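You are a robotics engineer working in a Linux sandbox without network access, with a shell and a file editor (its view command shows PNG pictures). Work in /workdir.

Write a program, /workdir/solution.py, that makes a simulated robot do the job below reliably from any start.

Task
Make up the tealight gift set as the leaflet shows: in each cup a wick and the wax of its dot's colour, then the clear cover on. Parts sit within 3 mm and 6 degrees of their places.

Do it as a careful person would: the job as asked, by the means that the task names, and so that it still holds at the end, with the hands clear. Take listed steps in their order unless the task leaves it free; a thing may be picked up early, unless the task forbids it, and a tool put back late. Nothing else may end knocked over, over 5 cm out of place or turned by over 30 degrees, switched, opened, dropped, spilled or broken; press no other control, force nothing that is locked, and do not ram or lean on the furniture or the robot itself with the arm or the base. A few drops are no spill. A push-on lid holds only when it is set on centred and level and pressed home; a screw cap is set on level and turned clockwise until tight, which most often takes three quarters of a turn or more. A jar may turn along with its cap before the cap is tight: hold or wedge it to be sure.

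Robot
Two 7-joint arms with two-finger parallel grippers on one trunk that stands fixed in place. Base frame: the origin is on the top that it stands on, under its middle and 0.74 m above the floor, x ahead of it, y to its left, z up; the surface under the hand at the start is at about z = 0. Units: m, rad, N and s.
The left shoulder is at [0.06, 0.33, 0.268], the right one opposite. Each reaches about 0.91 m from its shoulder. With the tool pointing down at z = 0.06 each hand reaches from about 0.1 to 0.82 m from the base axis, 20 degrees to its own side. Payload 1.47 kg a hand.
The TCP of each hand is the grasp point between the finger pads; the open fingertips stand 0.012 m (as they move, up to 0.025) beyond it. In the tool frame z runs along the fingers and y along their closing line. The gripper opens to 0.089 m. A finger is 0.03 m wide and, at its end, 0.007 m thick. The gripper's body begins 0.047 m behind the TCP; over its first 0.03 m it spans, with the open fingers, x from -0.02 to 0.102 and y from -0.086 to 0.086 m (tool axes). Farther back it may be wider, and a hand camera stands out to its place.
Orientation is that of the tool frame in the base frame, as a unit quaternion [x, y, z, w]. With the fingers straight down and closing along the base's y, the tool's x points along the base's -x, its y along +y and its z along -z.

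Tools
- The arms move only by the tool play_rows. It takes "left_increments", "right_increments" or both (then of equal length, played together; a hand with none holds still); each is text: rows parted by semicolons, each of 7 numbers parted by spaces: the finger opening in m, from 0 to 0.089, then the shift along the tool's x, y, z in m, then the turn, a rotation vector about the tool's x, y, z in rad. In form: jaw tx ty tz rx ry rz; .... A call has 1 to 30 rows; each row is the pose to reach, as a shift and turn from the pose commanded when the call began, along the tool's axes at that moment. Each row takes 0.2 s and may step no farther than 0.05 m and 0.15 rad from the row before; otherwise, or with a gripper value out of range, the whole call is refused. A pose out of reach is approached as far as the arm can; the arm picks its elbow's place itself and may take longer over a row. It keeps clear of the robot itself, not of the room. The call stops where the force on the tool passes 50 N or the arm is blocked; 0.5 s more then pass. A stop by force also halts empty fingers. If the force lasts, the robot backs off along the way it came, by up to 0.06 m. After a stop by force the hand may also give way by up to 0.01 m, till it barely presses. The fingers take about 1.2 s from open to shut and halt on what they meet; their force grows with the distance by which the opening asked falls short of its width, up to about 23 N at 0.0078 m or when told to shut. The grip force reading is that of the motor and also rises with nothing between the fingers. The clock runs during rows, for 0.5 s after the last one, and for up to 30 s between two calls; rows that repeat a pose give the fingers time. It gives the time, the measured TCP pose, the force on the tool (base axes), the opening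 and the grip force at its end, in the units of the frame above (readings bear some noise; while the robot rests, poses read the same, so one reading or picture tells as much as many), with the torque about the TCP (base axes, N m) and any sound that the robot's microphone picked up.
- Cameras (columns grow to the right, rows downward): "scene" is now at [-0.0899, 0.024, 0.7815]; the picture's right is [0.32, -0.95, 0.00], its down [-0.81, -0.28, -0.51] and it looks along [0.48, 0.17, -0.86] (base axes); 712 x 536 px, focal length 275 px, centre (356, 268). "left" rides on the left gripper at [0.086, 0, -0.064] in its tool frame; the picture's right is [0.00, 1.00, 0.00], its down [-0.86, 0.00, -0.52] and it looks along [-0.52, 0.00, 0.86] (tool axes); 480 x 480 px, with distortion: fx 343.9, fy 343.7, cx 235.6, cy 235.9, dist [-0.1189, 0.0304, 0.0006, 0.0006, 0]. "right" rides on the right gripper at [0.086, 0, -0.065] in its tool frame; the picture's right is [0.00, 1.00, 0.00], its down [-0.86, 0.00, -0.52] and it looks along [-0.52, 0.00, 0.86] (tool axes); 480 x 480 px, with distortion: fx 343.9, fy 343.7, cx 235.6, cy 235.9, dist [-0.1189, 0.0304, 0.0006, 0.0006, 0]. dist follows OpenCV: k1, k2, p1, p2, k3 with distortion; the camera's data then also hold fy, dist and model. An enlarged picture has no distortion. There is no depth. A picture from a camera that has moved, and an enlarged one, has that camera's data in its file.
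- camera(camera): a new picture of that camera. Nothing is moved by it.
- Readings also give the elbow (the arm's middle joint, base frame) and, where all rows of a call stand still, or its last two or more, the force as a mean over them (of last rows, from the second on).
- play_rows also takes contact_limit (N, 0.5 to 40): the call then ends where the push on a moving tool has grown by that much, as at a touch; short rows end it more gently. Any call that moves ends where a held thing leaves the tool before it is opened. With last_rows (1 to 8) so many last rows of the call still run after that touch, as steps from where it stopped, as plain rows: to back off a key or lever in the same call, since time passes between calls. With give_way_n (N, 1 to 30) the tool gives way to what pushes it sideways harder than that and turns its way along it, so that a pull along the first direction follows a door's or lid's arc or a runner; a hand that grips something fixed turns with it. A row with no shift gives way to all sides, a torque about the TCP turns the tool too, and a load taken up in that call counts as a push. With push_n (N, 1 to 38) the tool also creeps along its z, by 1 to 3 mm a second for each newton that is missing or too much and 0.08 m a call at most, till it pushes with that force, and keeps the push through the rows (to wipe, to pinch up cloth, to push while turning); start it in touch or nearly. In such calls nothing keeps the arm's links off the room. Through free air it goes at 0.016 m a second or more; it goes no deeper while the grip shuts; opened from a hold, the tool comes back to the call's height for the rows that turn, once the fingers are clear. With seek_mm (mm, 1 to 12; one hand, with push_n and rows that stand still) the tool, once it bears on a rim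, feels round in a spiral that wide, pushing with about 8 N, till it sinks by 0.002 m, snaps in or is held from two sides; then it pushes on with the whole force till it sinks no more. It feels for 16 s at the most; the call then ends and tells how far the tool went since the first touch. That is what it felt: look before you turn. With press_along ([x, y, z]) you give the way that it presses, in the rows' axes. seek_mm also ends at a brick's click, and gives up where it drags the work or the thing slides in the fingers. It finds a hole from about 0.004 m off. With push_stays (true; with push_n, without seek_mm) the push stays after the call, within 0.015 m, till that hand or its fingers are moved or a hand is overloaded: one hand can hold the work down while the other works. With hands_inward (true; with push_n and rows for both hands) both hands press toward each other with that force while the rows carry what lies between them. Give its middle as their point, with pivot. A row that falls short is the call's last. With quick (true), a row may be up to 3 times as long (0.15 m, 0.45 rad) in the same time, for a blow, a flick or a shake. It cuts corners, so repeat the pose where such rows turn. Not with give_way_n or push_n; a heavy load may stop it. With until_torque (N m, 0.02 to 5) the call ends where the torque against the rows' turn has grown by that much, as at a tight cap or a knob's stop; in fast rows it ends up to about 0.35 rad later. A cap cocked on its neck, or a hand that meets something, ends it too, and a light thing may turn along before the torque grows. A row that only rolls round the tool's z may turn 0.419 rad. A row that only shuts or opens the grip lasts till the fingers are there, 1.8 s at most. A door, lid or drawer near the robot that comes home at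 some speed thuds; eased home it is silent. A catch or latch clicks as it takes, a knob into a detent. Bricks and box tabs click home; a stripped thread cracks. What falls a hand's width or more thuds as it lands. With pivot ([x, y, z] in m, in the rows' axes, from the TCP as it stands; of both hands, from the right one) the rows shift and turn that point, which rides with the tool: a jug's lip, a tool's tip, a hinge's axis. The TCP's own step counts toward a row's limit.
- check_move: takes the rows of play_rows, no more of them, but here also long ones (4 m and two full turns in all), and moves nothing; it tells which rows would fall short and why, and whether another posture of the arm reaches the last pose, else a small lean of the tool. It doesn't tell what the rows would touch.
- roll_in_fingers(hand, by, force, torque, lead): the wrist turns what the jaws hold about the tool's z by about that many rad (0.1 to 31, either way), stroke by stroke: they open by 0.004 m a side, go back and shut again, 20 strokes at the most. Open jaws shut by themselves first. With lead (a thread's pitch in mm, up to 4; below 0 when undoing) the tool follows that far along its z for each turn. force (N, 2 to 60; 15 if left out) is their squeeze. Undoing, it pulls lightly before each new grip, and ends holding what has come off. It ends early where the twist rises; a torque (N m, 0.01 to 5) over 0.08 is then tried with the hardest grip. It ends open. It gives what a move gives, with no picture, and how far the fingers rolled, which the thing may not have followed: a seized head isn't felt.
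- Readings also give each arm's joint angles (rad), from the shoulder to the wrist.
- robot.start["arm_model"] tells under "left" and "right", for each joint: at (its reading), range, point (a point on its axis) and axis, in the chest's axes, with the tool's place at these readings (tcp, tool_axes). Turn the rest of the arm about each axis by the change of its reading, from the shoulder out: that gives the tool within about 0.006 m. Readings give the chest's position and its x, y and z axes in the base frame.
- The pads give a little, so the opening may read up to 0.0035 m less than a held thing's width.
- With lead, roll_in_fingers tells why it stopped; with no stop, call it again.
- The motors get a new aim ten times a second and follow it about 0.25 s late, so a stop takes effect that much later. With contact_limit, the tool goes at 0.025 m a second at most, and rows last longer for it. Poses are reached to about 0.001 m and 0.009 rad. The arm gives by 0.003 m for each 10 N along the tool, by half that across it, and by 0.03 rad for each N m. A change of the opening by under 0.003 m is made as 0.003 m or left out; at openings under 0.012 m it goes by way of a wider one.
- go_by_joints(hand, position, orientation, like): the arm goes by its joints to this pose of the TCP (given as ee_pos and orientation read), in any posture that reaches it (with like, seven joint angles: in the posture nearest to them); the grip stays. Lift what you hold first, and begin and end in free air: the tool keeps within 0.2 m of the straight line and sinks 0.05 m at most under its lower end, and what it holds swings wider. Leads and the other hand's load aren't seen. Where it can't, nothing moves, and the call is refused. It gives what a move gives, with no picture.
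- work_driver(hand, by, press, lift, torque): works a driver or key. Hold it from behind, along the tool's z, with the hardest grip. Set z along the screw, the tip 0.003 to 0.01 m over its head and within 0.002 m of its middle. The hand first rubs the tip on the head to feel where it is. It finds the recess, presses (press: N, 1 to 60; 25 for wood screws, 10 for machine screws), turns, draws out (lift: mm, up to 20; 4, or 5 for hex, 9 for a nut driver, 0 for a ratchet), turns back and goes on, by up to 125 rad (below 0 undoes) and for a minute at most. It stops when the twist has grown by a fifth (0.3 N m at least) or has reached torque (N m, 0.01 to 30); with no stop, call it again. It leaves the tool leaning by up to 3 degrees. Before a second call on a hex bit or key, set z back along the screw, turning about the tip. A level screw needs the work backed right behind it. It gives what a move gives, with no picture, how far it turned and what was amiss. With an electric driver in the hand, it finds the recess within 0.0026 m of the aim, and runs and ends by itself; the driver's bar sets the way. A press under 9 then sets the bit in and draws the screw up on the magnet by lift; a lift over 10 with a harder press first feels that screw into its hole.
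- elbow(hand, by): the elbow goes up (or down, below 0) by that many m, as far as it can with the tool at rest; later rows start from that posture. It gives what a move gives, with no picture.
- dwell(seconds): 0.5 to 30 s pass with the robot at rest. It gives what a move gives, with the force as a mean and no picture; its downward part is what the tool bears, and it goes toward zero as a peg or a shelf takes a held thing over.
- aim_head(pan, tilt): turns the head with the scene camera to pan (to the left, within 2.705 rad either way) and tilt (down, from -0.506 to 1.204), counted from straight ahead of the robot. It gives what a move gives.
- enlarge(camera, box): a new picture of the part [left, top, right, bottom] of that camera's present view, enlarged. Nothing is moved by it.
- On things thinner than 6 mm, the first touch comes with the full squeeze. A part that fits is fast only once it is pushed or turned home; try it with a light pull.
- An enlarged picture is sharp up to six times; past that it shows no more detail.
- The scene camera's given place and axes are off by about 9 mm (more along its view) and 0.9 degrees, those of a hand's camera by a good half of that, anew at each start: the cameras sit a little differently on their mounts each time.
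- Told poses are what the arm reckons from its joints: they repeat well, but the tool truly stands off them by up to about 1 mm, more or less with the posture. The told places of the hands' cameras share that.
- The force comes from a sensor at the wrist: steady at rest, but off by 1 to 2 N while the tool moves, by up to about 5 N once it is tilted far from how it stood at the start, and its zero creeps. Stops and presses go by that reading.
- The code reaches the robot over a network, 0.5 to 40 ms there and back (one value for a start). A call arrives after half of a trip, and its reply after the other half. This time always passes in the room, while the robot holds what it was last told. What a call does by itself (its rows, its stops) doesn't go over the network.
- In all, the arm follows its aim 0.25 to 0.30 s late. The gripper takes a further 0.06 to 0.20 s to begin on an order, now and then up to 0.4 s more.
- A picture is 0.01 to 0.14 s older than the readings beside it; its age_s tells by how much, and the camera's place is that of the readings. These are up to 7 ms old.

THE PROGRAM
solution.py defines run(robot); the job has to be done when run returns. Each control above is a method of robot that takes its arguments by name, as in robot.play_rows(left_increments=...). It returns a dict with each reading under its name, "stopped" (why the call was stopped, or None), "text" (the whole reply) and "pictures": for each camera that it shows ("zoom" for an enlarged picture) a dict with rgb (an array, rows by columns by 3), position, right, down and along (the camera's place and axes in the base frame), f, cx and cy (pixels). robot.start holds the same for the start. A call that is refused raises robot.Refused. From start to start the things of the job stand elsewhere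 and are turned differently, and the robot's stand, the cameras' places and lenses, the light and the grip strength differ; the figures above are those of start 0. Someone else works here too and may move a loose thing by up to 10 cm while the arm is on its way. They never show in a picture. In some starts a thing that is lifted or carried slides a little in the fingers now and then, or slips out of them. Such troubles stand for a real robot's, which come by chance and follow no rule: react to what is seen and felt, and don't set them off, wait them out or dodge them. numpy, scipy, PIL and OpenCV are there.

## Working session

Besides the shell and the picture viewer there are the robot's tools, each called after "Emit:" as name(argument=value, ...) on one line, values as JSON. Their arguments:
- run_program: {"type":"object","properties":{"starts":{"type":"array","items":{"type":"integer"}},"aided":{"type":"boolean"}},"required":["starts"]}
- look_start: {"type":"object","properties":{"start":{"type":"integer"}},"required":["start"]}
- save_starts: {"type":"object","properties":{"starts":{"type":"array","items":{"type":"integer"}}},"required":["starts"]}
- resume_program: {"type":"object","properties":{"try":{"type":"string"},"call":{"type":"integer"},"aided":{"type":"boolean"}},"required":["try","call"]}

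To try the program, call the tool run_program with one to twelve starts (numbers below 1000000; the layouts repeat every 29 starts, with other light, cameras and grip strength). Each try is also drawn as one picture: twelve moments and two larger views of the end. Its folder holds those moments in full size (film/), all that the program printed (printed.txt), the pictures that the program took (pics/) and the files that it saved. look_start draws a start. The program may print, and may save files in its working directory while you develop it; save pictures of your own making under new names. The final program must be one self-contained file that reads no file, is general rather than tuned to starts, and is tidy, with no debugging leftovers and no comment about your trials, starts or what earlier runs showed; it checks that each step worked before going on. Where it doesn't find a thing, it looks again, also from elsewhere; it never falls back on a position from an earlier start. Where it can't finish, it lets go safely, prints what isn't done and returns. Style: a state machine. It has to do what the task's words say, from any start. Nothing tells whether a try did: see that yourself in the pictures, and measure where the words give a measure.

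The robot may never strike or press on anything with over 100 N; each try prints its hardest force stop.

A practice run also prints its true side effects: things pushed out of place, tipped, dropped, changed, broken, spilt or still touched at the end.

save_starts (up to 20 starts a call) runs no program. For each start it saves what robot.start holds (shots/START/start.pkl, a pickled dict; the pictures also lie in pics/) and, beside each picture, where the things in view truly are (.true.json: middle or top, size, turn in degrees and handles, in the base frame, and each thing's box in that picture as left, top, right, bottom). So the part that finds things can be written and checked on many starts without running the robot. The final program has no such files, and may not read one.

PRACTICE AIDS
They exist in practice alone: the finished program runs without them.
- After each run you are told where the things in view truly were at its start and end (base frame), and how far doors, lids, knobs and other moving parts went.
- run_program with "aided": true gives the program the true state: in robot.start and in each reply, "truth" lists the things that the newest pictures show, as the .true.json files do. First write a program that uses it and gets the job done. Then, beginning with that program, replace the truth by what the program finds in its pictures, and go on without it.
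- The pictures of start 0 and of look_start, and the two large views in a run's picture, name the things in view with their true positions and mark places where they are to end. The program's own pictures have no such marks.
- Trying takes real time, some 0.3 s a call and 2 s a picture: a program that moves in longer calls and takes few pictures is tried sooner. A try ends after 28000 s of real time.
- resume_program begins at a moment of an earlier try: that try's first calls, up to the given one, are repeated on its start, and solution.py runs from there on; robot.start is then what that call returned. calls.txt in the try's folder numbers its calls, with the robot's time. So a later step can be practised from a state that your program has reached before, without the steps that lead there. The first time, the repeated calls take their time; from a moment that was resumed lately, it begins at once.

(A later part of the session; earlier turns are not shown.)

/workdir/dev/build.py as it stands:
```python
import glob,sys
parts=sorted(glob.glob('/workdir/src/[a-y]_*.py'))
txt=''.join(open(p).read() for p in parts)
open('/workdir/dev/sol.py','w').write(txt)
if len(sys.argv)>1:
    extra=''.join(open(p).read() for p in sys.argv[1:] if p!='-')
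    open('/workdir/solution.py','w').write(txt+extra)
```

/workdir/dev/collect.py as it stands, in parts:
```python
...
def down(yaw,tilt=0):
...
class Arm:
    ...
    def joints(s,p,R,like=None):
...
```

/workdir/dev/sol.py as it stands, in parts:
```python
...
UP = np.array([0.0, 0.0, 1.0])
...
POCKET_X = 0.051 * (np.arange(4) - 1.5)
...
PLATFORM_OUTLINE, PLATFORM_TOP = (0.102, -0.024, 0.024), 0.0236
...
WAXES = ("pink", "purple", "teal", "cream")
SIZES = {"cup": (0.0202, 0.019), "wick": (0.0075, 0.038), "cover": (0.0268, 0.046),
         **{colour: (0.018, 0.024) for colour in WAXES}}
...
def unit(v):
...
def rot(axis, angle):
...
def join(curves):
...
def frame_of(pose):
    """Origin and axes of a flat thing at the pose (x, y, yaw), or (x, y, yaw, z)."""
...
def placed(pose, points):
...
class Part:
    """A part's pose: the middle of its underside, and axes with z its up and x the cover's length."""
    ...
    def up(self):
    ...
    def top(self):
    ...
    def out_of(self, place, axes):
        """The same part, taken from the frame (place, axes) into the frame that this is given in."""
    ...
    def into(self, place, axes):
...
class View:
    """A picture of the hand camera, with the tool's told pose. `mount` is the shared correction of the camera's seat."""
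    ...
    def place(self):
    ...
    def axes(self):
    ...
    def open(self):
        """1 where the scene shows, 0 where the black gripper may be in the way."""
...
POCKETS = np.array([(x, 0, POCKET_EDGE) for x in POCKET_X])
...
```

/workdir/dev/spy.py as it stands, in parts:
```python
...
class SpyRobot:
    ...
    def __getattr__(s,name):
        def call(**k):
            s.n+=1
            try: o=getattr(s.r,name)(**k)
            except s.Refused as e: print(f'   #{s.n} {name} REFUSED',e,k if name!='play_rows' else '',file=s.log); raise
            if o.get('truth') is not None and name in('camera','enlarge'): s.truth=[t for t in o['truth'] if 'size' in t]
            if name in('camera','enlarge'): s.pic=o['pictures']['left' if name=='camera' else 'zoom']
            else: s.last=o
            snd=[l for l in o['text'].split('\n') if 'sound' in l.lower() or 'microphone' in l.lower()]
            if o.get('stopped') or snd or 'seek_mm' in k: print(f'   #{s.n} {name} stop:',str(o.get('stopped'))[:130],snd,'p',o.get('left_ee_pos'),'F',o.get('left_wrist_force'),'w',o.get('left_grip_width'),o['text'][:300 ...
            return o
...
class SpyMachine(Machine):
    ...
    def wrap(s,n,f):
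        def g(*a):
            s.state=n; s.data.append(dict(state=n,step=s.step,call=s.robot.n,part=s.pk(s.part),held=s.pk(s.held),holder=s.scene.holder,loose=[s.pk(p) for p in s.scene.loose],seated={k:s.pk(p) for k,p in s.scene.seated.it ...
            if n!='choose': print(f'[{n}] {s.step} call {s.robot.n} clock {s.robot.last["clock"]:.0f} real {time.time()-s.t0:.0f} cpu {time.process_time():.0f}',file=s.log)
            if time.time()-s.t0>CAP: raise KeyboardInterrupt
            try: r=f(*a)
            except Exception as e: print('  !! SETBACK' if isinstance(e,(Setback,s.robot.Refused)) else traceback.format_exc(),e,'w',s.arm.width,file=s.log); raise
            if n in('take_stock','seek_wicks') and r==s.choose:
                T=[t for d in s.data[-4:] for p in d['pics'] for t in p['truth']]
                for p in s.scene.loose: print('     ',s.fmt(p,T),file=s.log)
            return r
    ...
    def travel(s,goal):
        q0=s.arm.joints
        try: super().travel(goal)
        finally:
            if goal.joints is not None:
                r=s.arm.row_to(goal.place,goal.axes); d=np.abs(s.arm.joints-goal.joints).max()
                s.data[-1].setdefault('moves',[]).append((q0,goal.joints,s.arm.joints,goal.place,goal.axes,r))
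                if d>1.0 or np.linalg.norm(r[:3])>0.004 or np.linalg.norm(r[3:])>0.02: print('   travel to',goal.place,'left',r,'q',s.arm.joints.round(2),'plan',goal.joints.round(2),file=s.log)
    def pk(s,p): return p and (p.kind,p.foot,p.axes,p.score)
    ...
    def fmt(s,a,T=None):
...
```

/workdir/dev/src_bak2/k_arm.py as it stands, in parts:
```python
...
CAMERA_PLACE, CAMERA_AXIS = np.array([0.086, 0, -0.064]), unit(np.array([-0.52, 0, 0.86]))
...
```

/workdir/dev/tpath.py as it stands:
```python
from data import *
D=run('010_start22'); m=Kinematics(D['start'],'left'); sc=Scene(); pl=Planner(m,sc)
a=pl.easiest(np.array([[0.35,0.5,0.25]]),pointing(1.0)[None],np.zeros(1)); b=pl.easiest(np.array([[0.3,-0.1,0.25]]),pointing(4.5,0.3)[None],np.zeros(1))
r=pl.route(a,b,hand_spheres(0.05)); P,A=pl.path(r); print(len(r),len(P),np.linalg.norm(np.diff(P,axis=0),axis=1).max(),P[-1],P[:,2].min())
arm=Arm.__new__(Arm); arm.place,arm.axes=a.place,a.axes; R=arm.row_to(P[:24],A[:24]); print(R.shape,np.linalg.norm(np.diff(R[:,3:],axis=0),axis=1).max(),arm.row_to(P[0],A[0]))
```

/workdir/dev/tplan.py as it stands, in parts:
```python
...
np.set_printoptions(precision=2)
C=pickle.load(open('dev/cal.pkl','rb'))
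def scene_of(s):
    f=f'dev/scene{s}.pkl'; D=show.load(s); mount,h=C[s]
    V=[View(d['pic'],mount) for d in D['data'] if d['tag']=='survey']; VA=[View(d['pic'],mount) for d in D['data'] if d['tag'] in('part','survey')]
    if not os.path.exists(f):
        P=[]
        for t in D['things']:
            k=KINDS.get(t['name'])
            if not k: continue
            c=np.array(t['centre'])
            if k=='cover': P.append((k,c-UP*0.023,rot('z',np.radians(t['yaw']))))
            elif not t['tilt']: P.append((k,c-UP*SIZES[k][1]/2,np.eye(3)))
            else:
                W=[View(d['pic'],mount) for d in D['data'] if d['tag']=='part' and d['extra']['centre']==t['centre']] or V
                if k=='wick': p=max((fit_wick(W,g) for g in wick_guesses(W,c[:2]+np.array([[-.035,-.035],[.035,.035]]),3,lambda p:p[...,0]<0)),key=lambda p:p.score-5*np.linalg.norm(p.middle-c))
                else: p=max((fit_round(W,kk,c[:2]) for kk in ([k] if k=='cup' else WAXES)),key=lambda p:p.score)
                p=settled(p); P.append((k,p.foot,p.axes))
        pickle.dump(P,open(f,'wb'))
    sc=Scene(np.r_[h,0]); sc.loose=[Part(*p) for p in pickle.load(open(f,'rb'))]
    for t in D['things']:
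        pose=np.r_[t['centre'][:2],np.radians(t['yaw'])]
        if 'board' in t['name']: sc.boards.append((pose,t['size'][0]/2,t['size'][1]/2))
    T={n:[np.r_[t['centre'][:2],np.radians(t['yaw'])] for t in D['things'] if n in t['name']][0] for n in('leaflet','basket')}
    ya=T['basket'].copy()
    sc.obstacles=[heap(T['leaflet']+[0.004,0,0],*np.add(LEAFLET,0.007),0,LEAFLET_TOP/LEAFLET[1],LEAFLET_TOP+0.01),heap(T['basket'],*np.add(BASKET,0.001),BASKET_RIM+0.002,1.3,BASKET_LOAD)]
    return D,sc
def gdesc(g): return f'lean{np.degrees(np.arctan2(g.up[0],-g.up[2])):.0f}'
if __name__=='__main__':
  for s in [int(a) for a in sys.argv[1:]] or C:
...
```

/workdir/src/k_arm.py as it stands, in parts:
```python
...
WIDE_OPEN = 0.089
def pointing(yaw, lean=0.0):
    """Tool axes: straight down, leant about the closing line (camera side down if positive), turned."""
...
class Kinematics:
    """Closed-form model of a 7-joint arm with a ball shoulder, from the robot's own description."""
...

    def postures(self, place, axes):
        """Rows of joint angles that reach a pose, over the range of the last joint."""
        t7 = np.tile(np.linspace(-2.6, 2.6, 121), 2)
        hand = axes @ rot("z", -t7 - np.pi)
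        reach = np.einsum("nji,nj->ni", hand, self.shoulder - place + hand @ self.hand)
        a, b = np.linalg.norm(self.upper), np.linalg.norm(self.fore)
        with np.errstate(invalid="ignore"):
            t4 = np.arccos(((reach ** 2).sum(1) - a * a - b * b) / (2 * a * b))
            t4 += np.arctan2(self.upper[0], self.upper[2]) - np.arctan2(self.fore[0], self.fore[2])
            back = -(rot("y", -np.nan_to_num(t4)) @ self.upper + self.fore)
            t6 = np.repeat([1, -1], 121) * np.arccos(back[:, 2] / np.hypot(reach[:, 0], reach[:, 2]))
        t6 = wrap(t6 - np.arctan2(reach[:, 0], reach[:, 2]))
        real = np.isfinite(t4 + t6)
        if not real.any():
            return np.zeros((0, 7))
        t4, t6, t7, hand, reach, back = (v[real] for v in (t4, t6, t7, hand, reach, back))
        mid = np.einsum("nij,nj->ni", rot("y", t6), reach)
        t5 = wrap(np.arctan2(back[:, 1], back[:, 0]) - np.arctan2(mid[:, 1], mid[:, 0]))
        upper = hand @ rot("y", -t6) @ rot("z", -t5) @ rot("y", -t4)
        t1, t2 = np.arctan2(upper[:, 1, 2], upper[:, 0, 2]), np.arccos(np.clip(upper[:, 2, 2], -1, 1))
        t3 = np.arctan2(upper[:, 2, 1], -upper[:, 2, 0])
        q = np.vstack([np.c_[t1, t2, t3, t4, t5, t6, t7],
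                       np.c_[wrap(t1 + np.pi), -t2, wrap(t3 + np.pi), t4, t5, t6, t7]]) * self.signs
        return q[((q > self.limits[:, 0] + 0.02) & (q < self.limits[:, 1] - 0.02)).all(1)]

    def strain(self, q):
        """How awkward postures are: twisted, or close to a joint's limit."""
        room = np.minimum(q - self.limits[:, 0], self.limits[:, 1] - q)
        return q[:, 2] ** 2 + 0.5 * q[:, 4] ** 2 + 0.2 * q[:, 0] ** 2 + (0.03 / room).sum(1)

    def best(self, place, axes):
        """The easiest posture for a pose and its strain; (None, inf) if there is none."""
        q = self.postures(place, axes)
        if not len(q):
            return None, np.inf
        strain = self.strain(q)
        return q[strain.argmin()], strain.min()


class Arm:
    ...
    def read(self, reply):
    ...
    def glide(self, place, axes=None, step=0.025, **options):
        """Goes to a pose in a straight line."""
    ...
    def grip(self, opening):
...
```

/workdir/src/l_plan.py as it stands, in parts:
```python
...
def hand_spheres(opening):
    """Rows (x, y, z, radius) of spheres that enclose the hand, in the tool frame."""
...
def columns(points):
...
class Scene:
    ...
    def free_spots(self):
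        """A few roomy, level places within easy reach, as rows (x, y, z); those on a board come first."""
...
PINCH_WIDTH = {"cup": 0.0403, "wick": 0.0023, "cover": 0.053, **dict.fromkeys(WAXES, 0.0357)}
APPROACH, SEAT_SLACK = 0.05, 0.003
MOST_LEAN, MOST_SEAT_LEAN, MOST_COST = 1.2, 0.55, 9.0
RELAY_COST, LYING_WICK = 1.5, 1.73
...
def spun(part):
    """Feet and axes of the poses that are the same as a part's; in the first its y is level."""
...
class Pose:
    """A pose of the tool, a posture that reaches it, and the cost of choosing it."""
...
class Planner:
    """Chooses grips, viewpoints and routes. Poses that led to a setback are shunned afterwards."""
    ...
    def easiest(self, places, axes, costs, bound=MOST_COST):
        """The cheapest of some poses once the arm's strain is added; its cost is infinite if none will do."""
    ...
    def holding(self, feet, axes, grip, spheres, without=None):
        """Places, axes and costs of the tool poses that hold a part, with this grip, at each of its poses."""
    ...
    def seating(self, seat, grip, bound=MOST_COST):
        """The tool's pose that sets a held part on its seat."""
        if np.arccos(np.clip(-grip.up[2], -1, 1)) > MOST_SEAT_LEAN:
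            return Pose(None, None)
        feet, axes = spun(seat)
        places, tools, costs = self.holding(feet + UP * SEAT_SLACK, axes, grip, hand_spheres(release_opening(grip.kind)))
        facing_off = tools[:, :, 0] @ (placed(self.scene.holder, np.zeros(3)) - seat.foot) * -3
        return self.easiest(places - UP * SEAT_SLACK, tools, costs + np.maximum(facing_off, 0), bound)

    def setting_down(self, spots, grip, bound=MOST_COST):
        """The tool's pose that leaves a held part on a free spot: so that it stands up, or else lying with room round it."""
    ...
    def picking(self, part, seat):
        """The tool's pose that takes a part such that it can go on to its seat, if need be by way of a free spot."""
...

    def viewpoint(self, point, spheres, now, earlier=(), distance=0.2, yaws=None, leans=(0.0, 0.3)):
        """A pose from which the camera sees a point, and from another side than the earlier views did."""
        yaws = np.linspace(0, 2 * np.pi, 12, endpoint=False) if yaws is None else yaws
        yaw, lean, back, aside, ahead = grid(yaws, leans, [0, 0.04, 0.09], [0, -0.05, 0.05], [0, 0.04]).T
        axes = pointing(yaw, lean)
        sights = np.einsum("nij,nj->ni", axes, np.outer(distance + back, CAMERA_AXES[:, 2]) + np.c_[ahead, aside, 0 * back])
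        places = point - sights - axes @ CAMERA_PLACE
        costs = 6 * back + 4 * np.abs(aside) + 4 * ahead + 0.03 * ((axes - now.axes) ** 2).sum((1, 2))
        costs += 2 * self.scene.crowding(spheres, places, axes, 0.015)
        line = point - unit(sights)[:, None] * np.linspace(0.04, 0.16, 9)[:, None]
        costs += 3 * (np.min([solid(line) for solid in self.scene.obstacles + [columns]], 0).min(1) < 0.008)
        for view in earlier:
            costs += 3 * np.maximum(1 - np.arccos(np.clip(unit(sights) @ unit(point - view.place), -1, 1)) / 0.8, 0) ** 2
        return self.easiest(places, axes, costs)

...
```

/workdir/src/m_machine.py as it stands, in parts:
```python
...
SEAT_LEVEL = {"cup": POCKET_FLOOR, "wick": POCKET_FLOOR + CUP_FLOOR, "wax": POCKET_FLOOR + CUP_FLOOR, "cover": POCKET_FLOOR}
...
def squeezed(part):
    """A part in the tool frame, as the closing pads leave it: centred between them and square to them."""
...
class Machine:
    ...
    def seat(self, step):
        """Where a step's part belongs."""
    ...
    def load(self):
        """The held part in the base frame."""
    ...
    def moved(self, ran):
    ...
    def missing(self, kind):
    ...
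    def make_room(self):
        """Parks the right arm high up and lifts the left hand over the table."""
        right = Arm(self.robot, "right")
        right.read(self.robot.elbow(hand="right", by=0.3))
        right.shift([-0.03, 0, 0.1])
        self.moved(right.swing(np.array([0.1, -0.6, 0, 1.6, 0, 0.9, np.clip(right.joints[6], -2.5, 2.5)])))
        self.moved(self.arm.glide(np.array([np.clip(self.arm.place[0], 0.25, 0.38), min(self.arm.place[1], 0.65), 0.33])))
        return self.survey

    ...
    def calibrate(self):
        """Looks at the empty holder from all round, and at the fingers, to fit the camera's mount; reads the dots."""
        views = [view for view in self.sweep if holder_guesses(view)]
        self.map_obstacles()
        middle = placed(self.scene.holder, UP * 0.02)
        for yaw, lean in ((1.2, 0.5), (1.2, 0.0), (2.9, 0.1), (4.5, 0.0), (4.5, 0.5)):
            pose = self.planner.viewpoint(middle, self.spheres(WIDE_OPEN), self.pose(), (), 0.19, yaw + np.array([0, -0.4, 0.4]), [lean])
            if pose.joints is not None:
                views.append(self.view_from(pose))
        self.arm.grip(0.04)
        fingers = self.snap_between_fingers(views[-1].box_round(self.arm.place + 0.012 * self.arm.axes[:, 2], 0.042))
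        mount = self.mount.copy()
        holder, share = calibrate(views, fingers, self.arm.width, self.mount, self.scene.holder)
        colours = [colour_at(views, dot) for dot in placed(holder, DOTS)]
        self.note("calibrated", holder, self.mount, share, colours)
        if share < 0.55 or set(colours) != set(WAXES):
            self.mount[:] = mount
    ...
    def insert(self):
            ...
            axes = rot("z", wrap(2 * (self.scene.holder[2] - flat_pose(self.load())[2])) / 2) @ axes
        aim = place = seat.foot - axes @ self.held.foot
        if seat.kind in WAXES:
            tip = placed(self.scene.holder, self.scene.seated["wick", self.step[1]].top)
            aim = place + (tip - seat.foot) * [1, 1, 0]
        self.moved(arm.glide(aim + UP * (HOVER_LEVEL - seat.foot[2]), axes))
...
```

```bash
cd /workdir && python3 - <<'EOF'
def sub(path, old, new, count=1):
    s=open(path).read()
    assert old in s, (path, old)
    open(path,'w').write(s.replace(old,new,count))
p='src/k_arm.py'
s=open(p).read()
a=s.index('    def postures(self'); b=s.index('    def best(self')
s=s[:a]+'''    def postures(self, place, axes):
        """Rows of joint angles that reach a pose with the wrist bent its usual way, over the range of the last joint."""
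        t7 = np.linspace(-2.6, 2.6, 161)
        hand = axes @ rot("z", -t7 - np.pi)
        reach = np.einsum("nji,nj->ni", hand, self.shoulder - place + hand @ self.hand)
        a, b = np.linalg.norm(self.upper), np.linalg.norm(self.fore)
        with np.errstate(invalid="ignore"):
            t4 = np.arccos(((reach ** 2).sum(1) - a * a - b * b) / (2 * a * b))
            t4 += np.arctan2(self.upper[0], self.upper[2]) - np.arctan2(self.fore[0], self.fore[2])
            back = -(rot("y", -np.nan_to_num(t4)) @ self.upper + self.fore)
            t6 = wrap(-np.arccos(back[:, 2] / np.hypot(reach[:, 0], reach[:, 2])) - np.arctan2(reach[:, 0], reach[:, 2]))
        real = np.isfinite(t4 + t6)
        if not real.any():
            return np.zeros((0, 7))
        t4, t6, t7, hand, reach, back = (v[real] for v in (t4, t6, t7, hand, reach, back))
        mid = np.einsum("nij,nj->ni", rot("y", t6), reach)
        t5 = wrap(np.arctan2(back[:, 1], back[:, 0]) - np.arctan2(mid[:, 1], mid[:, 0]))
        upper = hand @ rot("y", -t6) @ rot("z", -t5) @ rot("y", -t4)
        t1, t2 = np.arctan2(upper[:, 1, 2], upper[:, 0, 2]), np.arccos(np.clip(upper[:, 2, 2], -1, 1))
        t3 = np.arctan2(upper[:, 2, 1], -upper[:, 2, 0])
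        q = np.vstack([np.c_[t1, t2, t3, t4, t5, t6, t7],
                       np.c_[wrap(t1 + np.pi), -t2, wrap(t3 + np.pi), t4, t5, t6, t7]]) * self.signs
        usual = (np.abs(q[:, 4]) < 1.5) & (q[:, 5] > 0.25) & (np.abs(q[:, 2]) < 1.6)
        return q[usual & ((q > self.limits[:, 0] + 0.02) & (q < self.limits[:, 1] - 0.02)).all(1)]

    def strain(self, q):
        """How awkward postures are: the elbow swung out or folded tight, twisted, or close to a joint's limit."""
        room = np.minimum(q - self.limits[:, 0], self.limits[:, 1] - q)
        swivel, folded = np.sin(q[:, 1]) * np.sin(q[:, 2]), np.maximum(1 - room[:, 3] / 0.22, 0)
        return 10 * swivel ** 2 + 14 * folded ** 2 + 0.5 * q[:, 4] ** 2 + 0.2 * q[:, 2] ** 2 + (0.03 / room).sum(1)

'''+s[b:]
open(p,'w').write(s)
p='src/l_plan.py'
sub(p,'APPROACH, SEAT_SLACK = 0.05, 0.003\n','''# How far a part may drop onto its seat where the fingers can't follow it down.
DROP = {"cup": 0.002, "wick": 0.002, "cover": 0.002, **dict.fromkeys(WAXES, 0.005)}
APPROACH = 0.05
''')
sub(p,'feet, axes = spun(seat)\n        places, tools, costs = self.holding(feet + UP * SEAT_SLACK,','(feet, axes), drop = spun(seat), UP * DROP[grip.kind]\n        places, tools, costs = self.holding(feet + drop,')
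sub(p,'return self.easiest(places - UP * SEAT_SLACK, tools, costs + np.maximum(facing_off, 0), bound)','return self.easiest(places - drop, tools, costs + np.maximum(facing_off, 0), min(bound, MOST_SEAT_COST))')
sub(p,'MOST_LEAN, MOST_SEAT_LEAN, MOST_COST = 1.2, 0.55, 9.0','MOST_LEAN, MOST_SEAT_LEAN, MOST_COST, MOST_SEAT_COST = 1.2, 0.65, 9.0, 5.5')
sub(p,'leans=(0.0, 0.3)):','leans=(0.0, 0.3, -0.25)):')
sub(p,'costs = 6 * back + 4 * np.abs(aside) + 4 * ahead + ','costs = 6 * back + 4 * np.abs(aside) + 4 * ahead + 0.6 * np.abs(lean - leans[0]) + ')
p='src/m_machine.py'
sub(p,'yaw + np.array([0, -0.4, 0.4]), [lean])','yaw + np.array([0, -0.4, 0.4]), lean + np.array([0, 0.3, -0.3]))')
sub(p,'''        aim = place = seat.foot - axes @ self.held.foot
''','''        aim = place = seat.foot - axes @ self.held.foot
        fingers = hand_spheres(arm.width)
        short += max(PLATFORM_TOP - (place[2] + fingers[:, :3] @ axes[2] - fingers[:, 3]).min(), 0)
''')
sub(p,'''        self.moved(self.arm.glide(np.array([np.clip(self.arm.place[0], 0.25, 0.38), min(self.arm.place[1], 0.65), 0.33])))
''','''        self.moved(self.arm.glide(np.array([np.clip(self.arm.place[0], 0.3, 0.38), min(self.arm.place[1], 0.65), 0.33])))
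        self.arm.read(self.robot.elbow(hand="left", by=0.3))
''')
p='dev/spy.py'
sub(p,"'plan',goal.joints.round(2),file","'plan',goal.joints.round(2),[l for l in s.robot.last['text'].split('\\n') if not l.startswith(('left_','right_','clock','chest','head'))],file")
sub(p,"d=np.abs(s.arm.joints-goal.joints).max()","d=np.abs(s.arm.joints-goal.joints)[3:].max()")
sub(p,"if d>1.0 or","if d>0.8 or s.arm.joints[3]>3.12 or")
sub(p,"o['text'][:300] if 'seek_mm' in k else ''","[l for l in o['text'].split('\\n') if not l.startswith(('left_','right_','clock','chest','head'))] if 'seek_mm' in k else ''")
sub(p,"for p in s.scene.loose: print('     ',s.fmt(p,T),file=s.log)","print('      loose',len(s.scene.loose),'missing',[k for k in SIZES if s.missing(k)>0],[s.fmt(p,T) for p in s.scene.loose if p.tilt>0.1 or 'err' not in s.fmt(p,T)],file=s.log)")
p='dev/tplan.py'
sub(p,"C=pickle.load(open('dev/cal.pkl','rb'))","C={int(k[9:]):v[:2] for k,v in pickle.load(open('dev/cal2.pkl','rb')).items() if k.startswith('008')}\ncv2.setNumThreads(1)")
sub(p,"    V=[View(d['pic'],mount) for d in D['data'] if d['tag']=='survey']; VA=[View(d['pic'],mount) for d in D['data'] if d['tag'] in('part','survey')]\n","")
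s=open(p).read()
s=s[:s.index("if __name__")]+'''class FV:
    def __init__(s,p): s.place=p.place+p.axes@CAMERA_PLACE
def looks(pl,point):
    now=Pose(np.array([.3,.3,.2]),pointing(np.pi)); V=[]; c=[]
    for _ in range(2):
        now=pl.viewpoint(point,hand_spheres(WIDE_OPEN),now,V); c.append(now.cost)
        if now.joints is None: return 'NO VIEW '
        V.append(FV(now))
    a=np.arccos(unit(V[0].place-point)@unit(V[1].place-point))
    return f'VIEW c{c[0]:.1f},{c[1]:.1f} a{a:.2f} ' if a<0.55 or max(c)>3 else ''
def job(s):
    D,sc=scene_of(s); pl=Planner(Kinematics(D['start'],'left'),sc); out=[f'--- {s} {sc.holder}']
    order=np.argsort(columns(placed(sc.holder,POCKETS)))
    for k,layer in (('cup','cup'),('wick','wick'),('cream','wax'),('cover','cover')):
        for i,p in zip(order,sorted([p for p in sc.loose if p.kind==k],key=lambda p:p.tilt)):
            t=time.time(); seat=Part(k,np.array([0 if k=='cover' else POCKET_X[i],0,SEAT_LEVEL[layer]])); sw=seat.out_of(*frame_of(sc.holder))
            pose=pl.picking(p,sw); line=f'{k} {(p.middle*1000).round().astype(int)} t{np.degrees(p.tilt):.0f} '+looks(pl,p.middle)+(looks(pl,sw.middle) if k=='cup' else '')
            if pose.joints is not None:
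                g=squeezed(p.into(pose.place,pose.axes)); sc.loose.remove(p)
                line+=f'pick tool{np.degrees(np.arccos(-pose.axes[2,2])):.0f} c{pose.cost:.1f} q{pose.joints[3]:.2f} {gdesc(g)} top{(g.top[::2]*1000).round()} '
                q=pl.seating(sw,g)
                if q.joints is None:
                    q=pl.setting_down(sc.free_spots(),g)
                    line+='NO RELAY' if q.joints is None else f'relay tool{np.degrees(np.arccos(-q.axes[2,2])):.0f} c{q.cost:.1f} tilt{np.degrees(g.out_of(q.place,q.axes).tilt):.0f}'
                else: line+=f'seat c{q.cost:.1f} q{q.joints[3]:.2f}'
            else: line+='NO PICK'; q=pose
            sc.seated[(layer,i)]=seat
            if 'seat' not in line or 'VIEW' in line or q.cost>2.5 or pose.cost>2 or max(q.joints[3],pose.joints[3])>3.06 or abs(g.up[0])>0.5: out.append(line+f' {time.time()-t:.0f}s')
    return out
if __name__=='__main__':
    import multiprocessing as mp
    with mp.Pool(2) as pool:
        for o in pool.imap(job,[int(a) for a in sys.argv[1:]] or list(C)): print('\\n'.join(o),flush=True)
'''
open(p,'w').write(s)
EOF
python3 dev/build.py; python3 dev/tpath.py; python3 dev/tplan.py
```

```text
--- 1 [ 0.25  0.13 -0.1   0.  ]
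cup [252 238  19] t0 NO VIEW NO VIEW NO PICK 4s
cup [244 363  19] t0 NO VIEW NO VIEW NO PICK 3s
cup [344 371  19] t0 NO VIEW NO VIEW NO PICK 3s
cup [416 342  19] t0 NO VIEW NO VIEW NO PICK 3s
wick [430 439  28] t0 NO VIEW NO PICK 12s
wick [250 478  20] t36 NO VIEW NO PICK 7s
wick [293 473  18] t50 NO VIEW NO PICK 6s
wick [462 293  12] t106 NO VIEW NO PICK 4s
cream [ 261 -175   21] t0 NO VIEW NO PICK 2s
cream [ 316 -208   21] t0 NO VIEW NO PICK 2s
cream [387 -30  12] t0 NO VIEW NO PICK 3s
cream [298 -56  19] t28 NO VIEW NO PICK 3s
cover [ 401 -185   32] t0 NO VIEW NO PICK 0s
--- 10 [0.19 0.19 2.91 0.  ]
cup [252 461  19] t0 NO VIEW NO VIEW NO PICK 4s
cup [190 516  19] t0 NO VIEW NO VIEW NO PICK 3s
cup [344 481  19] t0 NO VIEW NO VIEW NO PICK 3s
cup [166 378  17] t24 NO VIEW NO VIEW NO PICK 2s
wick [359 571  28] t0 NO VIEW NO PICK 11s
wick [375 613  19] t0 NO VIEW NO PICK 7s
wick [220 600  28] t0 NO VIEW NO PICK 10s
wick [253 624  18] t47 NO VIEW NO PICK 6s
cream [269  14  21] t0 NO VIEW NO PICK 3s
cream [271 -48  21] t0 NO VIEW NO PICK 3s
cream [265  86  21] t0 NO VIEW NO PICK 3s
cream [190  41  21] t0 NO VIEW NO PICK 3s
cover [350 -26  32] t0 NO VIEW NO PICK 0s
--- 11 [ 0.25  0.24 -1.47  0.  ]
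cup [195 419  19] t0 NO VIEW NO VIEW NO PICK 2s
cup [254 560  19] t0 NO VIEW NO VIEW NO PICK 3s
cup [347 536  19] t0 NO VIEW NO VIEW NO PICK 3s
cup [370 372  16] t19 NO VIEW NO VIEW NO PICK 3s
wick [390 554  28] t0 NO VIEW NO PICK 11s
wick [394 588  28] t0 NO VIEW NO PICK 12s
wick [320 595  28] t0 NO VIEW NO PICK 11s
wick [453 450  24] t64 NO VIEW NO PICK 8s
cream [200 -75  21] t0 NO VIEW NO PICK 3s
cream [270 -75  21] t0 NO VIEW NO PICK 3s
cream [175 -10  21] t0 NO VIEW NO PICK 3s
cream [261  91  19] t27 NO VIEW NO PICK 3s
cover [340  47  32] t0 NO VIEW NO PICK 1s
--- 13 [0.21 0.19 0.31 0.  ]
cup [376 345  19] t0 NO VIEW NO VIEW NO PICK 2s
cup [170 346  19] t0 NO VIEW NO VIEW NO PICK 2s
cup [307 476  19] t0 NO VIEW NO VIEW NO PICK 3s
cup [254 328  16] t22 NO VIEW NO VIEW NO PICK 3s
wick [394 536  19] t0 NO VIEW NO PICK 11s
wick [391 419  19] t0 NO VIEW NO PICK 14s
wick [257 573  18] t49 NO VIEW NO PICK 6s
wick [164 571  15] t65 NO VIEW NO PICK 5s
cream [ 275 -107   21] t0 NO VIEW NO PICK 3s
cream [235 -35  21] t0 NO VIEW NO PICK 3s
cream [171  46  19] t25 NO VIEW NO PICK 3s
cream [249  46  19] t25 NO VIEW NO PICK 3s
cover [350 -77  32] t0 NO VIEW NO PICK 1s
--- 15 [0.34 0.28 2.87 0.  ]
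cup [387 400  10] t0 NO VIEW NO VIEW NO PICK 3s
cup [223 569  19] t0 NO VIEW NO VIEW NO PICK 4s
cup [423 501  19] t0 NO VIEW NO VIEW NO PICK 3s
cup [363 563  19] t0 NO VIEW NO VIEW NO PICK 3s
wick [376 662  28] t0 NO VIEW NO PICK 8s
wick [338 650  28] t0 NO VIEW NO PICK 10s
wick [421 637  28] t0 NO VIEW NO PICK 11s
wick [222 662  28] t0 NO VIEW NO PICK 9s
cream [340 -29  21] t0 NO VIEW NO PICK 3s
cream [278 -15  21] t0 NO VIEW NO PICK 3s
cream [238  90  21] t0 NO VIEW NO PICK 3s
cream [346 157  17] t20 NO VIEW NO PICK 3s
cover [412  20  32] t0 NO VIEW NO PICK 1s
--- 21 [0.25 0.29 0.04 0.  ]
cup [362 503  19] t0 NO VIEW NO VIEW NO PICK 3s
cup [288 497  19] t0 NO VIEW NO VIEW NO PICK 3s
cup [227 399  19] t0 NO VIEW NO VIEW NO PICK 3s
cup [171 483  19] t0 NO VIEW NO VIEW NO PICK 3s
wick [254 603  28] t0 NO VIEW NO PICK 11s
wick [335 609  28] t0 NO VIEW NO PICK 10s
wick [301 611  28] t0 NO VIEW NO PICK 10s
wick [130 605   5] t98 NO VIEW NO PICK 5s
cream [204  83  21] t0 NO VIEW NO PICK 3s
cream [270 -54  21] t0 NO VIEW NO PICK 3s
cream [210  -8  21] t0 NO VIEW NO PICK 3s
cream [327 119  12] t0 NO VIEW NO PICK 3s
cover [351 -35  32] t0 NO VIEW NO PICK 0s
--- 22 [0.21 0.14 3.13 0.  ]
cup [167 403  19] t0 NO VIEW NO VIEW NO PICK 2s
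cup [374 386  19] t0 NO VIEW NO VIEW NO PICK 3s
cup [336 273  15] t16 NO VIEW NO VIEW NO PICK 3s
cup [244 282  18] t27 NO VIEW NO VIEW NO PICK 3s
wick [394 310  19] t0 NO VIEW NO PICK 14s
wick [250 470  28] t0 NO VIEW NO PICK 12s
wick [280 485  28] t0 NO VIEW NO PICK 10s
wick [176 503  28] t0 NO VIEW NO PICK 9s
cream [347  20  12] t0 NO VIEW NO PICK 3s
cream [268 -98  21] t0 NO VIEW NO PICK 3s
cream [278   4  12] t0 NO VIEW NO PICK 3s
cream [173  -1  18] t22 NO VIEW NO PICK 3s
cover [ 351 -135   32] t0 NO VIEW NO PICK 0s
--- 24 [ 0.32  0.29 -3.08  0.  ]
cup [318 507  19] t0 NO VIEW NO VIEW NO PICK 3s
cup [218 498  19] t0 NO VIEW NO VIEW NO PICK 3s
cup [289 411  19] t0 NO VIEW NO VIEW NO PICK 3s
cup [391 493  19] t0 NO VIEW NO VIEW NO PICK 3s
wick [333 604  19] t0 NO VIEW NO PICK 9s
wick [405 560  28] t0 NO VIEW NO PICK 12s
wick [211 628  19] t40 NO VIEW NO PICK 6s
wick [375 622   5] t96 NO VIEW NO PICK 3s
cream [215 115  12] t0 NO VIEW NO PICK 3s
cream [257 -87  21] t0 NO VIEW NO PICK 2s
cream [261   7  21] t0 NO VIEW NO PICK 3s
cream [317  72  21] t0 NO VIEW NO PICK 3s
cover [401 -35  32] t0 NO VIEW NO PICK 0s
--- 25 [ 0.24  0.09 -1.73  0.  ]
cup [375 212  10] t0 NO VIEW NO VIEW NO PICK 3s
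cup [227 273  19] t0 NO VIEW NO VIEW NO PICK 3s
cup [220 339  19] t0 NO VIEW NO VIEW NO PICK 3s
cup [346 293  19] t0 NO VIEW NO VIEW NO PICK 3s
wick [378 449  28] t0 NO VIEW NO PICK 11s
wick [382 412  28] t0 NO VIEW NO PICK 12s
wick [244 429  28] t0 NO VIEW NO PICK 10s
wick [171 465  19] t0 NO VIEW NO PICK 6s
cream [250 -84  21] t0 NO VIEW NO PICK 3s
cream [ 269 -139   21] t0 NO VIEW NO PICK 3s
cream [ 270 -225   21] t0 NO VIEW NO PICK 2s
cream [160 -71  19] t29 NO VIEW NO PICK 2s
cover [ 351 -185   32] t0 NO VIEW NO PICK 0s
--- 27 [ 0.28  0.27 -0.3   0.  ]
cup [268 509  19] t0 NO VIEW NO VIEW NO PICK 3s
cup [419 542  19] t0 NO VIEW NO VIEW NO PICK 2s
cup [337 414  19] t0 NO VIEW NO VIEW NO PICK 3s
cup [223 425  19] t0 NO VIEW NO VIEW NO PICK 3s
wick [374 593  28] t0 NO VIEW NO PICK 10s
wick [439 452  19] t0 NO VIEW NO PICK 12s
wick [341 584  28] t0 NO VIEW NO PICK 12s
wick [411 615  28] t0 NO VIEW NO PICK 9s
cream [318  72  21] t0 NO VIEW NO PICK 3s
cream [301  -3  21] t0 NO VIEW NO PICK 3s
cream [320 -75  21] t0 NO VIEW NO PICK 3s
cream [250   5  21] t0 NO VIEW NO PICK 3s
cover [401 -35  32] t0 NO VIEW NO PICK 1s
--- 28 [0.25 0.04 3.06 0.  ]
cup [223 333  19] t0 NO VIEW NO VIEW NO PICK 2s
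cup [376 407  19] t0 NO VIEW NO VIEW NO PICK 3s
cup [431 236  19] t0 NO VIEW NO VIEW NO PICK 3s
cup [252 227  18] t28 NO VIEW NO VIEW NO PICK 3s
wick [261 424  28] t0 NO VIEW NO PICK 11s
wick [207 431  19] t0 NO VIEW NO PICK 9s
wick [271 454  28] t0 NO VIEW NO PICK 9s
wick [239 473  19] t44 NO VIEW NO PICK 6s
cream [310 -56  21] t0 NO VIEW NO PICK 4s
cream [ 236 -172   21] t0 NO VIEW NO PICK 3s
cream [ 307 -174   21] t0 NO VIEW NO PICK 3s
cream [224 -78  21] t0 NO VIEW NO PICK 3s
cover [ 397 -175   32] t0 NO VIEW NO PICK 0s
--- 9 [ 0.3   0.11 -1.63  0.  ]
cup [385 208  10] t0 NO VIEW NO VIEW NO PICK 3s
cup [263 262  19] t0 NO VIEW NO VIEW NO PICK 3s
cup [434 364  19] t0 NO VIEW NO VIEW NO PICK 3s
cup [391 299  19] t0 NO VIEW NO VIEW NO PICK 3s
wick [277 463  19] t0 NO VIEW NO PICK 7s
wick [322 433  28] t0 NO VIEW NO PICK 12s
wick [391 427  28] t0 NO VIEW NO PICK 12s
wick [427 433  28] t0 NO VIEW NO PICK 12s
cream [ 260 -203   21] t0 NO VIEW NO PICK 2s
cream [244 -76  21] t0 NO VIEW NO PICK 3s
cream [323 -36  18] t23 NO VIEW NO PICK 4s
cream [431 -44  18] t24 NO VIEW NO PICK 3s
cover [ 406 -210   32] t0 NO VIEW NO PICK 0sTraceback (most recent call last):
  File "/workdir/dev/tpath.py", line 4, in <module>
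    r=pl.route(a,b,hand_spheres(0.05)); P,A=pl.path(r); print(len(r),len(P),np.linalg.norm(np.diff(P,axis=0),axis=1).max(),P[-1],P[:,2].min())
  File "/workdir/dev/sol.py", line 1455, in route
    ends = [self.beside(pose, UP * (height - pose.place[2])).joints if height > pose.place[2] + 0.01 else None
                                                                                ~~~~~~~~~~^^^
TypeError: 'NoneType' object is not subscriptable
```

```bash
cd /workdir && sed -i 's/t6 = wrap(-np.arccos(back/t6 = wrap(np.arccos(back/' src/k_arm.py && python3 dev/build.py && python3 dev/tpath.py && python3 dev/tplan.py > dev/out.txt; wc -l dev/out.txt; head -70 dev/out.txt
```

```text
2 35 0.023521805205077417 [ 0.3  -0.1   0.25] 0.24999999999999917
(24, 6) 0.10565745275595902 [ 0.0031 -0.0155 -0.0021 -0.01    0.0014 -0.1038]
25 dev/out.txt
--- 1 [ 0.25  0.13 -0.1   0.  ]
wick [250 478  20] t36 pick tool7 c1.2 q3.05 lean-43 top[-20.  11.] relay tool35 c0.4 tilt8 5s
wick [293 473  18] t50 pick tool11 c0.7 q2.98 lean-60 top[-19.  16.] relay tool44 c0.8 tilt16 5s
wick [462 293  12] t106 pick tool6 c0.2 q2.56 lean-112 top[-14.  31.] relay tool13 c3.6 tilt99 5s
--- 10 [0.19 0.19 2.91 0.  ]
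cup [166 378  17] t24 pick tool36 c0.6 q2.99 lean-34 top[ 5. 17.] seat c0.8 q2.46 2s
wick [253 624  18] t47 pick tool5 c1.0 q2.75 lean-52 top[-18.  15.] relay tool36 c0.6 tilt16 4s
--- 11 [ 0.25  0.24 -1.47  0.  ]
--- 13 [0.21 0.19 0.31 0.  ]
cup [170 346  19] t0 pick tool34 c0.4 q2.96 lean-34 top[ 5. 17.] seat c0.7 q2.85 1s
wick [257 573  18] t49 pick tool12 c1.0 q2.89 lean-60 top[-19.  16.] relay tool44 c0.8 tilt16 4s
wick [164 571  15] t65 pick tool14 c1.4 q2.91 lean-60 top[-19.  16.] relay tool44 c0.8 tilt16 4s
--- 15 [0.34 0.28 2.87 0.  ]
--- 21 [0.25 0.29 0.04 0.  ]
wick [130 605   5] t98 pick tool55 c1.9 q2.81 lean-43 top[-20.  13.] relay tool35 c0.4 tilt8 4s
--- 22 [0.21 0.14 3.13 0.  ]
--- 24 [ 0.32  0.29 -3.08  0.  ]
wick [211 628  19] t40 pick tool10 c0.6 q2.87 lean-43 top[-20.  11.] relay tool35 c0.4 tilt8 5s
wick [375 622   5] t96 pick tool16 c6.1 q2.54 lean-112 top[-14.  32.] relay tool13 c3.4 tilt99 3s
--- 25 [ 0.24  0.09 -1.73  0.  ]
wick [171 465  19] t0 pick tool34 c1.1 q3.04 lean-34 top[-5. 14.] seat c0.6 q2.40 4s
--- 27 [ 0.28  0.27 -0.3   0.  ]
--- 28 [0.25 0.04 3.06 0.  ]
wick [239 473  19] t44 pick tool13 c0.6 q2.99 lean-52 top[-18.  15.] relay tool44 c0.6 tilt8 3s
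--- 9 [ 0.3   0.11 -1.63  0.  ]/workdir/dev/tplan.py:51: RuntimeWarning: invalid value encountered in arccos
  line+=f'pick tool{np.degrees(np.arccos(-pose.axes[2,2])):.0f} c{pose.cost:.1f} q{pose.joints[3]:.2f} {gdesc(g)} top{(g.top[::2]*1000).round()} '
/workdir/dev/tplan.py:51: RuntimeWarning: invalid value encountered in arccos
  line+=f'pick tool{np.degrees(np.arccos(-pose.axes[2,2])):.0f} c{pose.cost:.1f} q{pose.joints[3]:.2f} {gdesc(g)} top{(g.top[::2]*1000).round()} '
```

```bash
cd /workdir && sed -i 's/^CAP=330/CAP=1700/' dev/spy.py && python3 dev/build.py dev/spy.py
```

```text
(no output)
```

Emit:
run_program(starts=[126,117,116], aided=true)

```text
start 126: the program ran to its end; ended at 1005 s after 619 calls; force stops 0; side effects: none; picture: runs/013_start126/film.png
truly, at the start (base frame, m): tealight holder middle [0.193, 0.194, 0.012], turned 167.0 degrees; waxed wick middle [0.359, 0.571, 0.028], turned 179.0 degrees; pressed wax blank middle [0.269, 0.014, 0.021], turned 90.0 degrees; deep metal cup middle [0.252, 0.461, 0.019], turned -137.0 degrees; pressed wax blank middle [0.271, -0.048, 0.021], turned -30.0 degrees; pressed wax blank middle [0.265, 0.086, 0.021], turned -12.0 degrees; deep metal cup middle [0.344, 0.481, 0.019], turned -166.0 degrees; pressed wax blank middle [0.19, 0.041, 0.021], turned -168.0 degrees; clear cover middle [0.35, -0.026, 0.032], turned -90.0 degrees; gift set leaflet middle [0.529, 0.275, 0.133], turned -92.0 degrees; folded teal t-shirt middle [0.329, -0.329, 0.029], turned -89.0 degrees; folded teal t-shirt middle [0.346, -0.324, 0.009], turned -91.0 degrees; cup board middle [0.275, 0.495, 0.005], turned -90.0 degrees
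truly, at the end (base frame, m): tealight holder middle [0.193, 0.194, 0.012], turned 167.0 degrees; deep metal cup middle [0.267, 0.172, 0.026], turned -152.0 degrees; waxed wick middle [0.168, 0.196, 0.038], turned 133.0 degrees; pressed wax blank middle [0.267, 0.172, 0.031], turned -90.0 degrees; deep metal cup middle [0.167, 0.195, 0.026], turned 163.0 degrees; pressed wax blank middle [0.218, 0.183, 0.031], turned -166.0 degrees; deep metal cup middle [0.217, 0.184, 0.026], turned 104.0 degrees; waxed wick middle [0.117, 0.206, 0.038], turned 147.0 degrees; pressed wax blank middle [0.168, 0.195, 0.031], turned -144.0 degrees; deep metal cup middle [0.117, 0.207, 0.026], turned 91.0 degrees; waxed wick middle [0.267, 0.172, 0.038], turned -174.0 degrees; pressed wax blank middle [0.118, 0.206, 0.031], turned -139.0 degrees; clear cover middle [0.193, 0.189, 0.039], turned -13.0 degrees; gift set leaflet middle [0.529, 0.275, 0.133], turned -92.0 degrees; cup board middle [0.275, 0.495, 0.005], turned -90.0 degrees
The gift set is made up.
calls 619 real 1557

start 117: the program ran to its end; ended at 1108 s after 611 calls; force stops 0; side effects: none; picture: runs/013_start117/film.png
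truly, at the start (base frame, m): tealight holder middle [0.248, 0.122, 0.012], turned -6.0 degrees; deep metal cup middle [0.252, 0.238, 0.019], turned 148.0 degrees; pressed wax blank middle [0.261, -0.175, 0.021], turned 175.0 degrees; deep metal cup middle [0.244, 0.363, 0.019], turned 167.0 degrees; pressed wax blank middle [0.316, -0.208, 0.021], turned 95.0 degrees; deep metal cup middle [0.344, 0.371, 0.019], turned 139.0 degrees; waxed wick middle [0.467, 0.295, 0.004], turned -65.0 degrees; pressed wax blank middle [0.299, -0.057, 0.019], turned -130.0 degrees; deep metal cup middle [0.416, 0.342, 0.019], turned 99.0 degrees; pressed wax blank middle [0.387, -0.03, 0.012], turned -37.0 degrees; clear cover middle [0.401, -0.185, 0.032], turned -90.0 degrees; wax board middle [0.325, -0.185, 0.005], turned -90.0 degrees; gift set leaflet middle [0.606, 0.092, 0.133], turned -89.0 degrees; folded teal t-shirt middle [0.379, -0.479, 0.029], turned -89.0 degrees; folded teal t-shirt middle [0.396, -0.474, 0.009], turned -91.0 degrees; cup board middle [0.325, 0.345, 0.005], turned -90.0 degrees
truly, at the end (base frame, m): tealight holder middle [0.248, 0.122, 0.012], turned -6.0 degrees; deep metal cup middle [0.325, 0.119, 0.026], turned -6.0 degrees; waxed wick middle [0.224, 0.128, 0.038], turned -117.0 degrees; pressed wax blank middle [0.261, -0.175, 0.021], turned 175.0 degrees; deep metal cup middle [0.274, 0.124, 0.026], turned 137.0 degrees; waxed wick middle [0.273, 0.122, 0.038], turned 159.0 degrees; pressed wax blank middle [0.316, -0.208, 0.021], turned 95.0 degrees; deep metal cup middle [0.173, 0.133, 0.026], turned 77.0 degrees; waxed wick middle [0.342, 0.38, 0.013], turned -110.0 degrees; pressed wax blank middle [0.299, -0.057, 0.019],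 turned -130.0 degrees; deep metal cup middle [0.223, 0.129, 0.026], turned 68.0 degrees; waxed wick middle [0.173, 0.134, 0.038], turned 123.0 degrees; pressed wax blank middle [0.387, -0.03, 0.012], turned -37.0 degrees; clear cover middle [0.401, -0.185, 0.032], turned -90.0 degrees; wax board middle [0.325, -0.185, 0.005], turned -90.0 degrees; gift set leaflet middle [0.606, 0.092, 0.133], turned -89.0 degrees
the wick at the teal dot: the fingers missed the part
the wick at the teal dot: the fingers missed the part
the wick at the teal dot: the fingers missed the part
CAP
calls 611 real 1710

start 116: the program ran to its end; ended at 1089 s after 666 calls; force stops 0; side effects: set cover is still touched; picture: runs/013_start116/film.png
truly, at the start (base frame, m): tealight holder middle [0.266, 0.274, 0.012], turned -171.0 degrees; deep metal cup middle [0.265, 0.42, 0.019], turned -14.0 degrees; pressed wax blank middle [0.384, -0.086, 0.021], turned -100.0 degrees; deep metal cup middle [0.284, 0.508, 0.019], turned 86.0 degrees; pressed wax blank middle [0.238, -0.067, 0.021], turned 110.0 degrees; deep metal cup middle [0.398, 0.39, 0.019], turned -88.0 degrees; waxed wick middle [0.443, 0.575, 0.028], turned -38.0 degrees; pressed wax blank middle [0.32, -0.075, 0.021], turned 90.0 degrees; deep metal cup middle [0.376, 0.465, 0.019], turned -48.0 degrees; pressed wax blank middle [0.279, 0.083, 0.021], turned -61.0 degrees; clear cover middle [0.407, 0.074, 0.032], turned 96.0 degrees; wax board middle [0.325, -0.035, 0.005], turned -90.0 degrees; gift set leaflet middle [0.59, 0.192, 0.133], turned -87.0 degrees; folded teal t-shirt middle [0.379, -0.329, 0.029], turned -89.0 degrees; folded teal t-shirt middle [0.396, -0.324, 0.009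], turned -91.0 degrees; cup board middle [0.334, 0.502, 0.005], turned -94.0 degrees
truly, at the end (base frame, m): tealight holder middle [0.266, 0.274, 0.012], turned -171.0 degrees; deep metal cup middle [0.341, 0.281, 0.026], turned 17.0 degrees; waxed wick middle [0.342, 0.281, 0.038], turned 83.0 degrees; pressed wax blank middle [0.341, 0.281, 0.031], turned -176.0 degrees; deep metal cup middle [0.191, 0.256, 0.026], turned 42.0 degrees; pressed wax blank middle [0.291, 0.272, 0.031], turned 4.0 degrees; deep metal cup middle [0.242, 0.265, 0.026], turned 3.0 degrees; pressed wax blank middle [0.242, 0.265, 0.031], turned -61.0 degrees; deep metal cup middle [0.291, 0.272, 0.026], turned -124.0 degrees; waxed wick middle [0.192, 0.256, 0.038], turned -37.0 degrees; pressed wax blank middle [0.192, 0.257, 0.031], turned -16.0 degrees; clear cover middle [0.407, 0.068, 0.092], turned 95.0 degrees; wax board middle [0.325, -0.035, 0.005], turned -90.0 degrees; gift set leaflet middle [0.59, 0.192, 0.133], turned -87.0 degrees; folded teal t-shirt middle [0.396, -0.324, 0.009], turned -91.0 degrees; folded teal t-shirt middle [0.379, -0.329, 0.029], turned -89.0 degrees
the cup at the teal dot: the part has been moved
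the wick at the teal dot: the move was cut short
CAP
calls 666 real 1706
```

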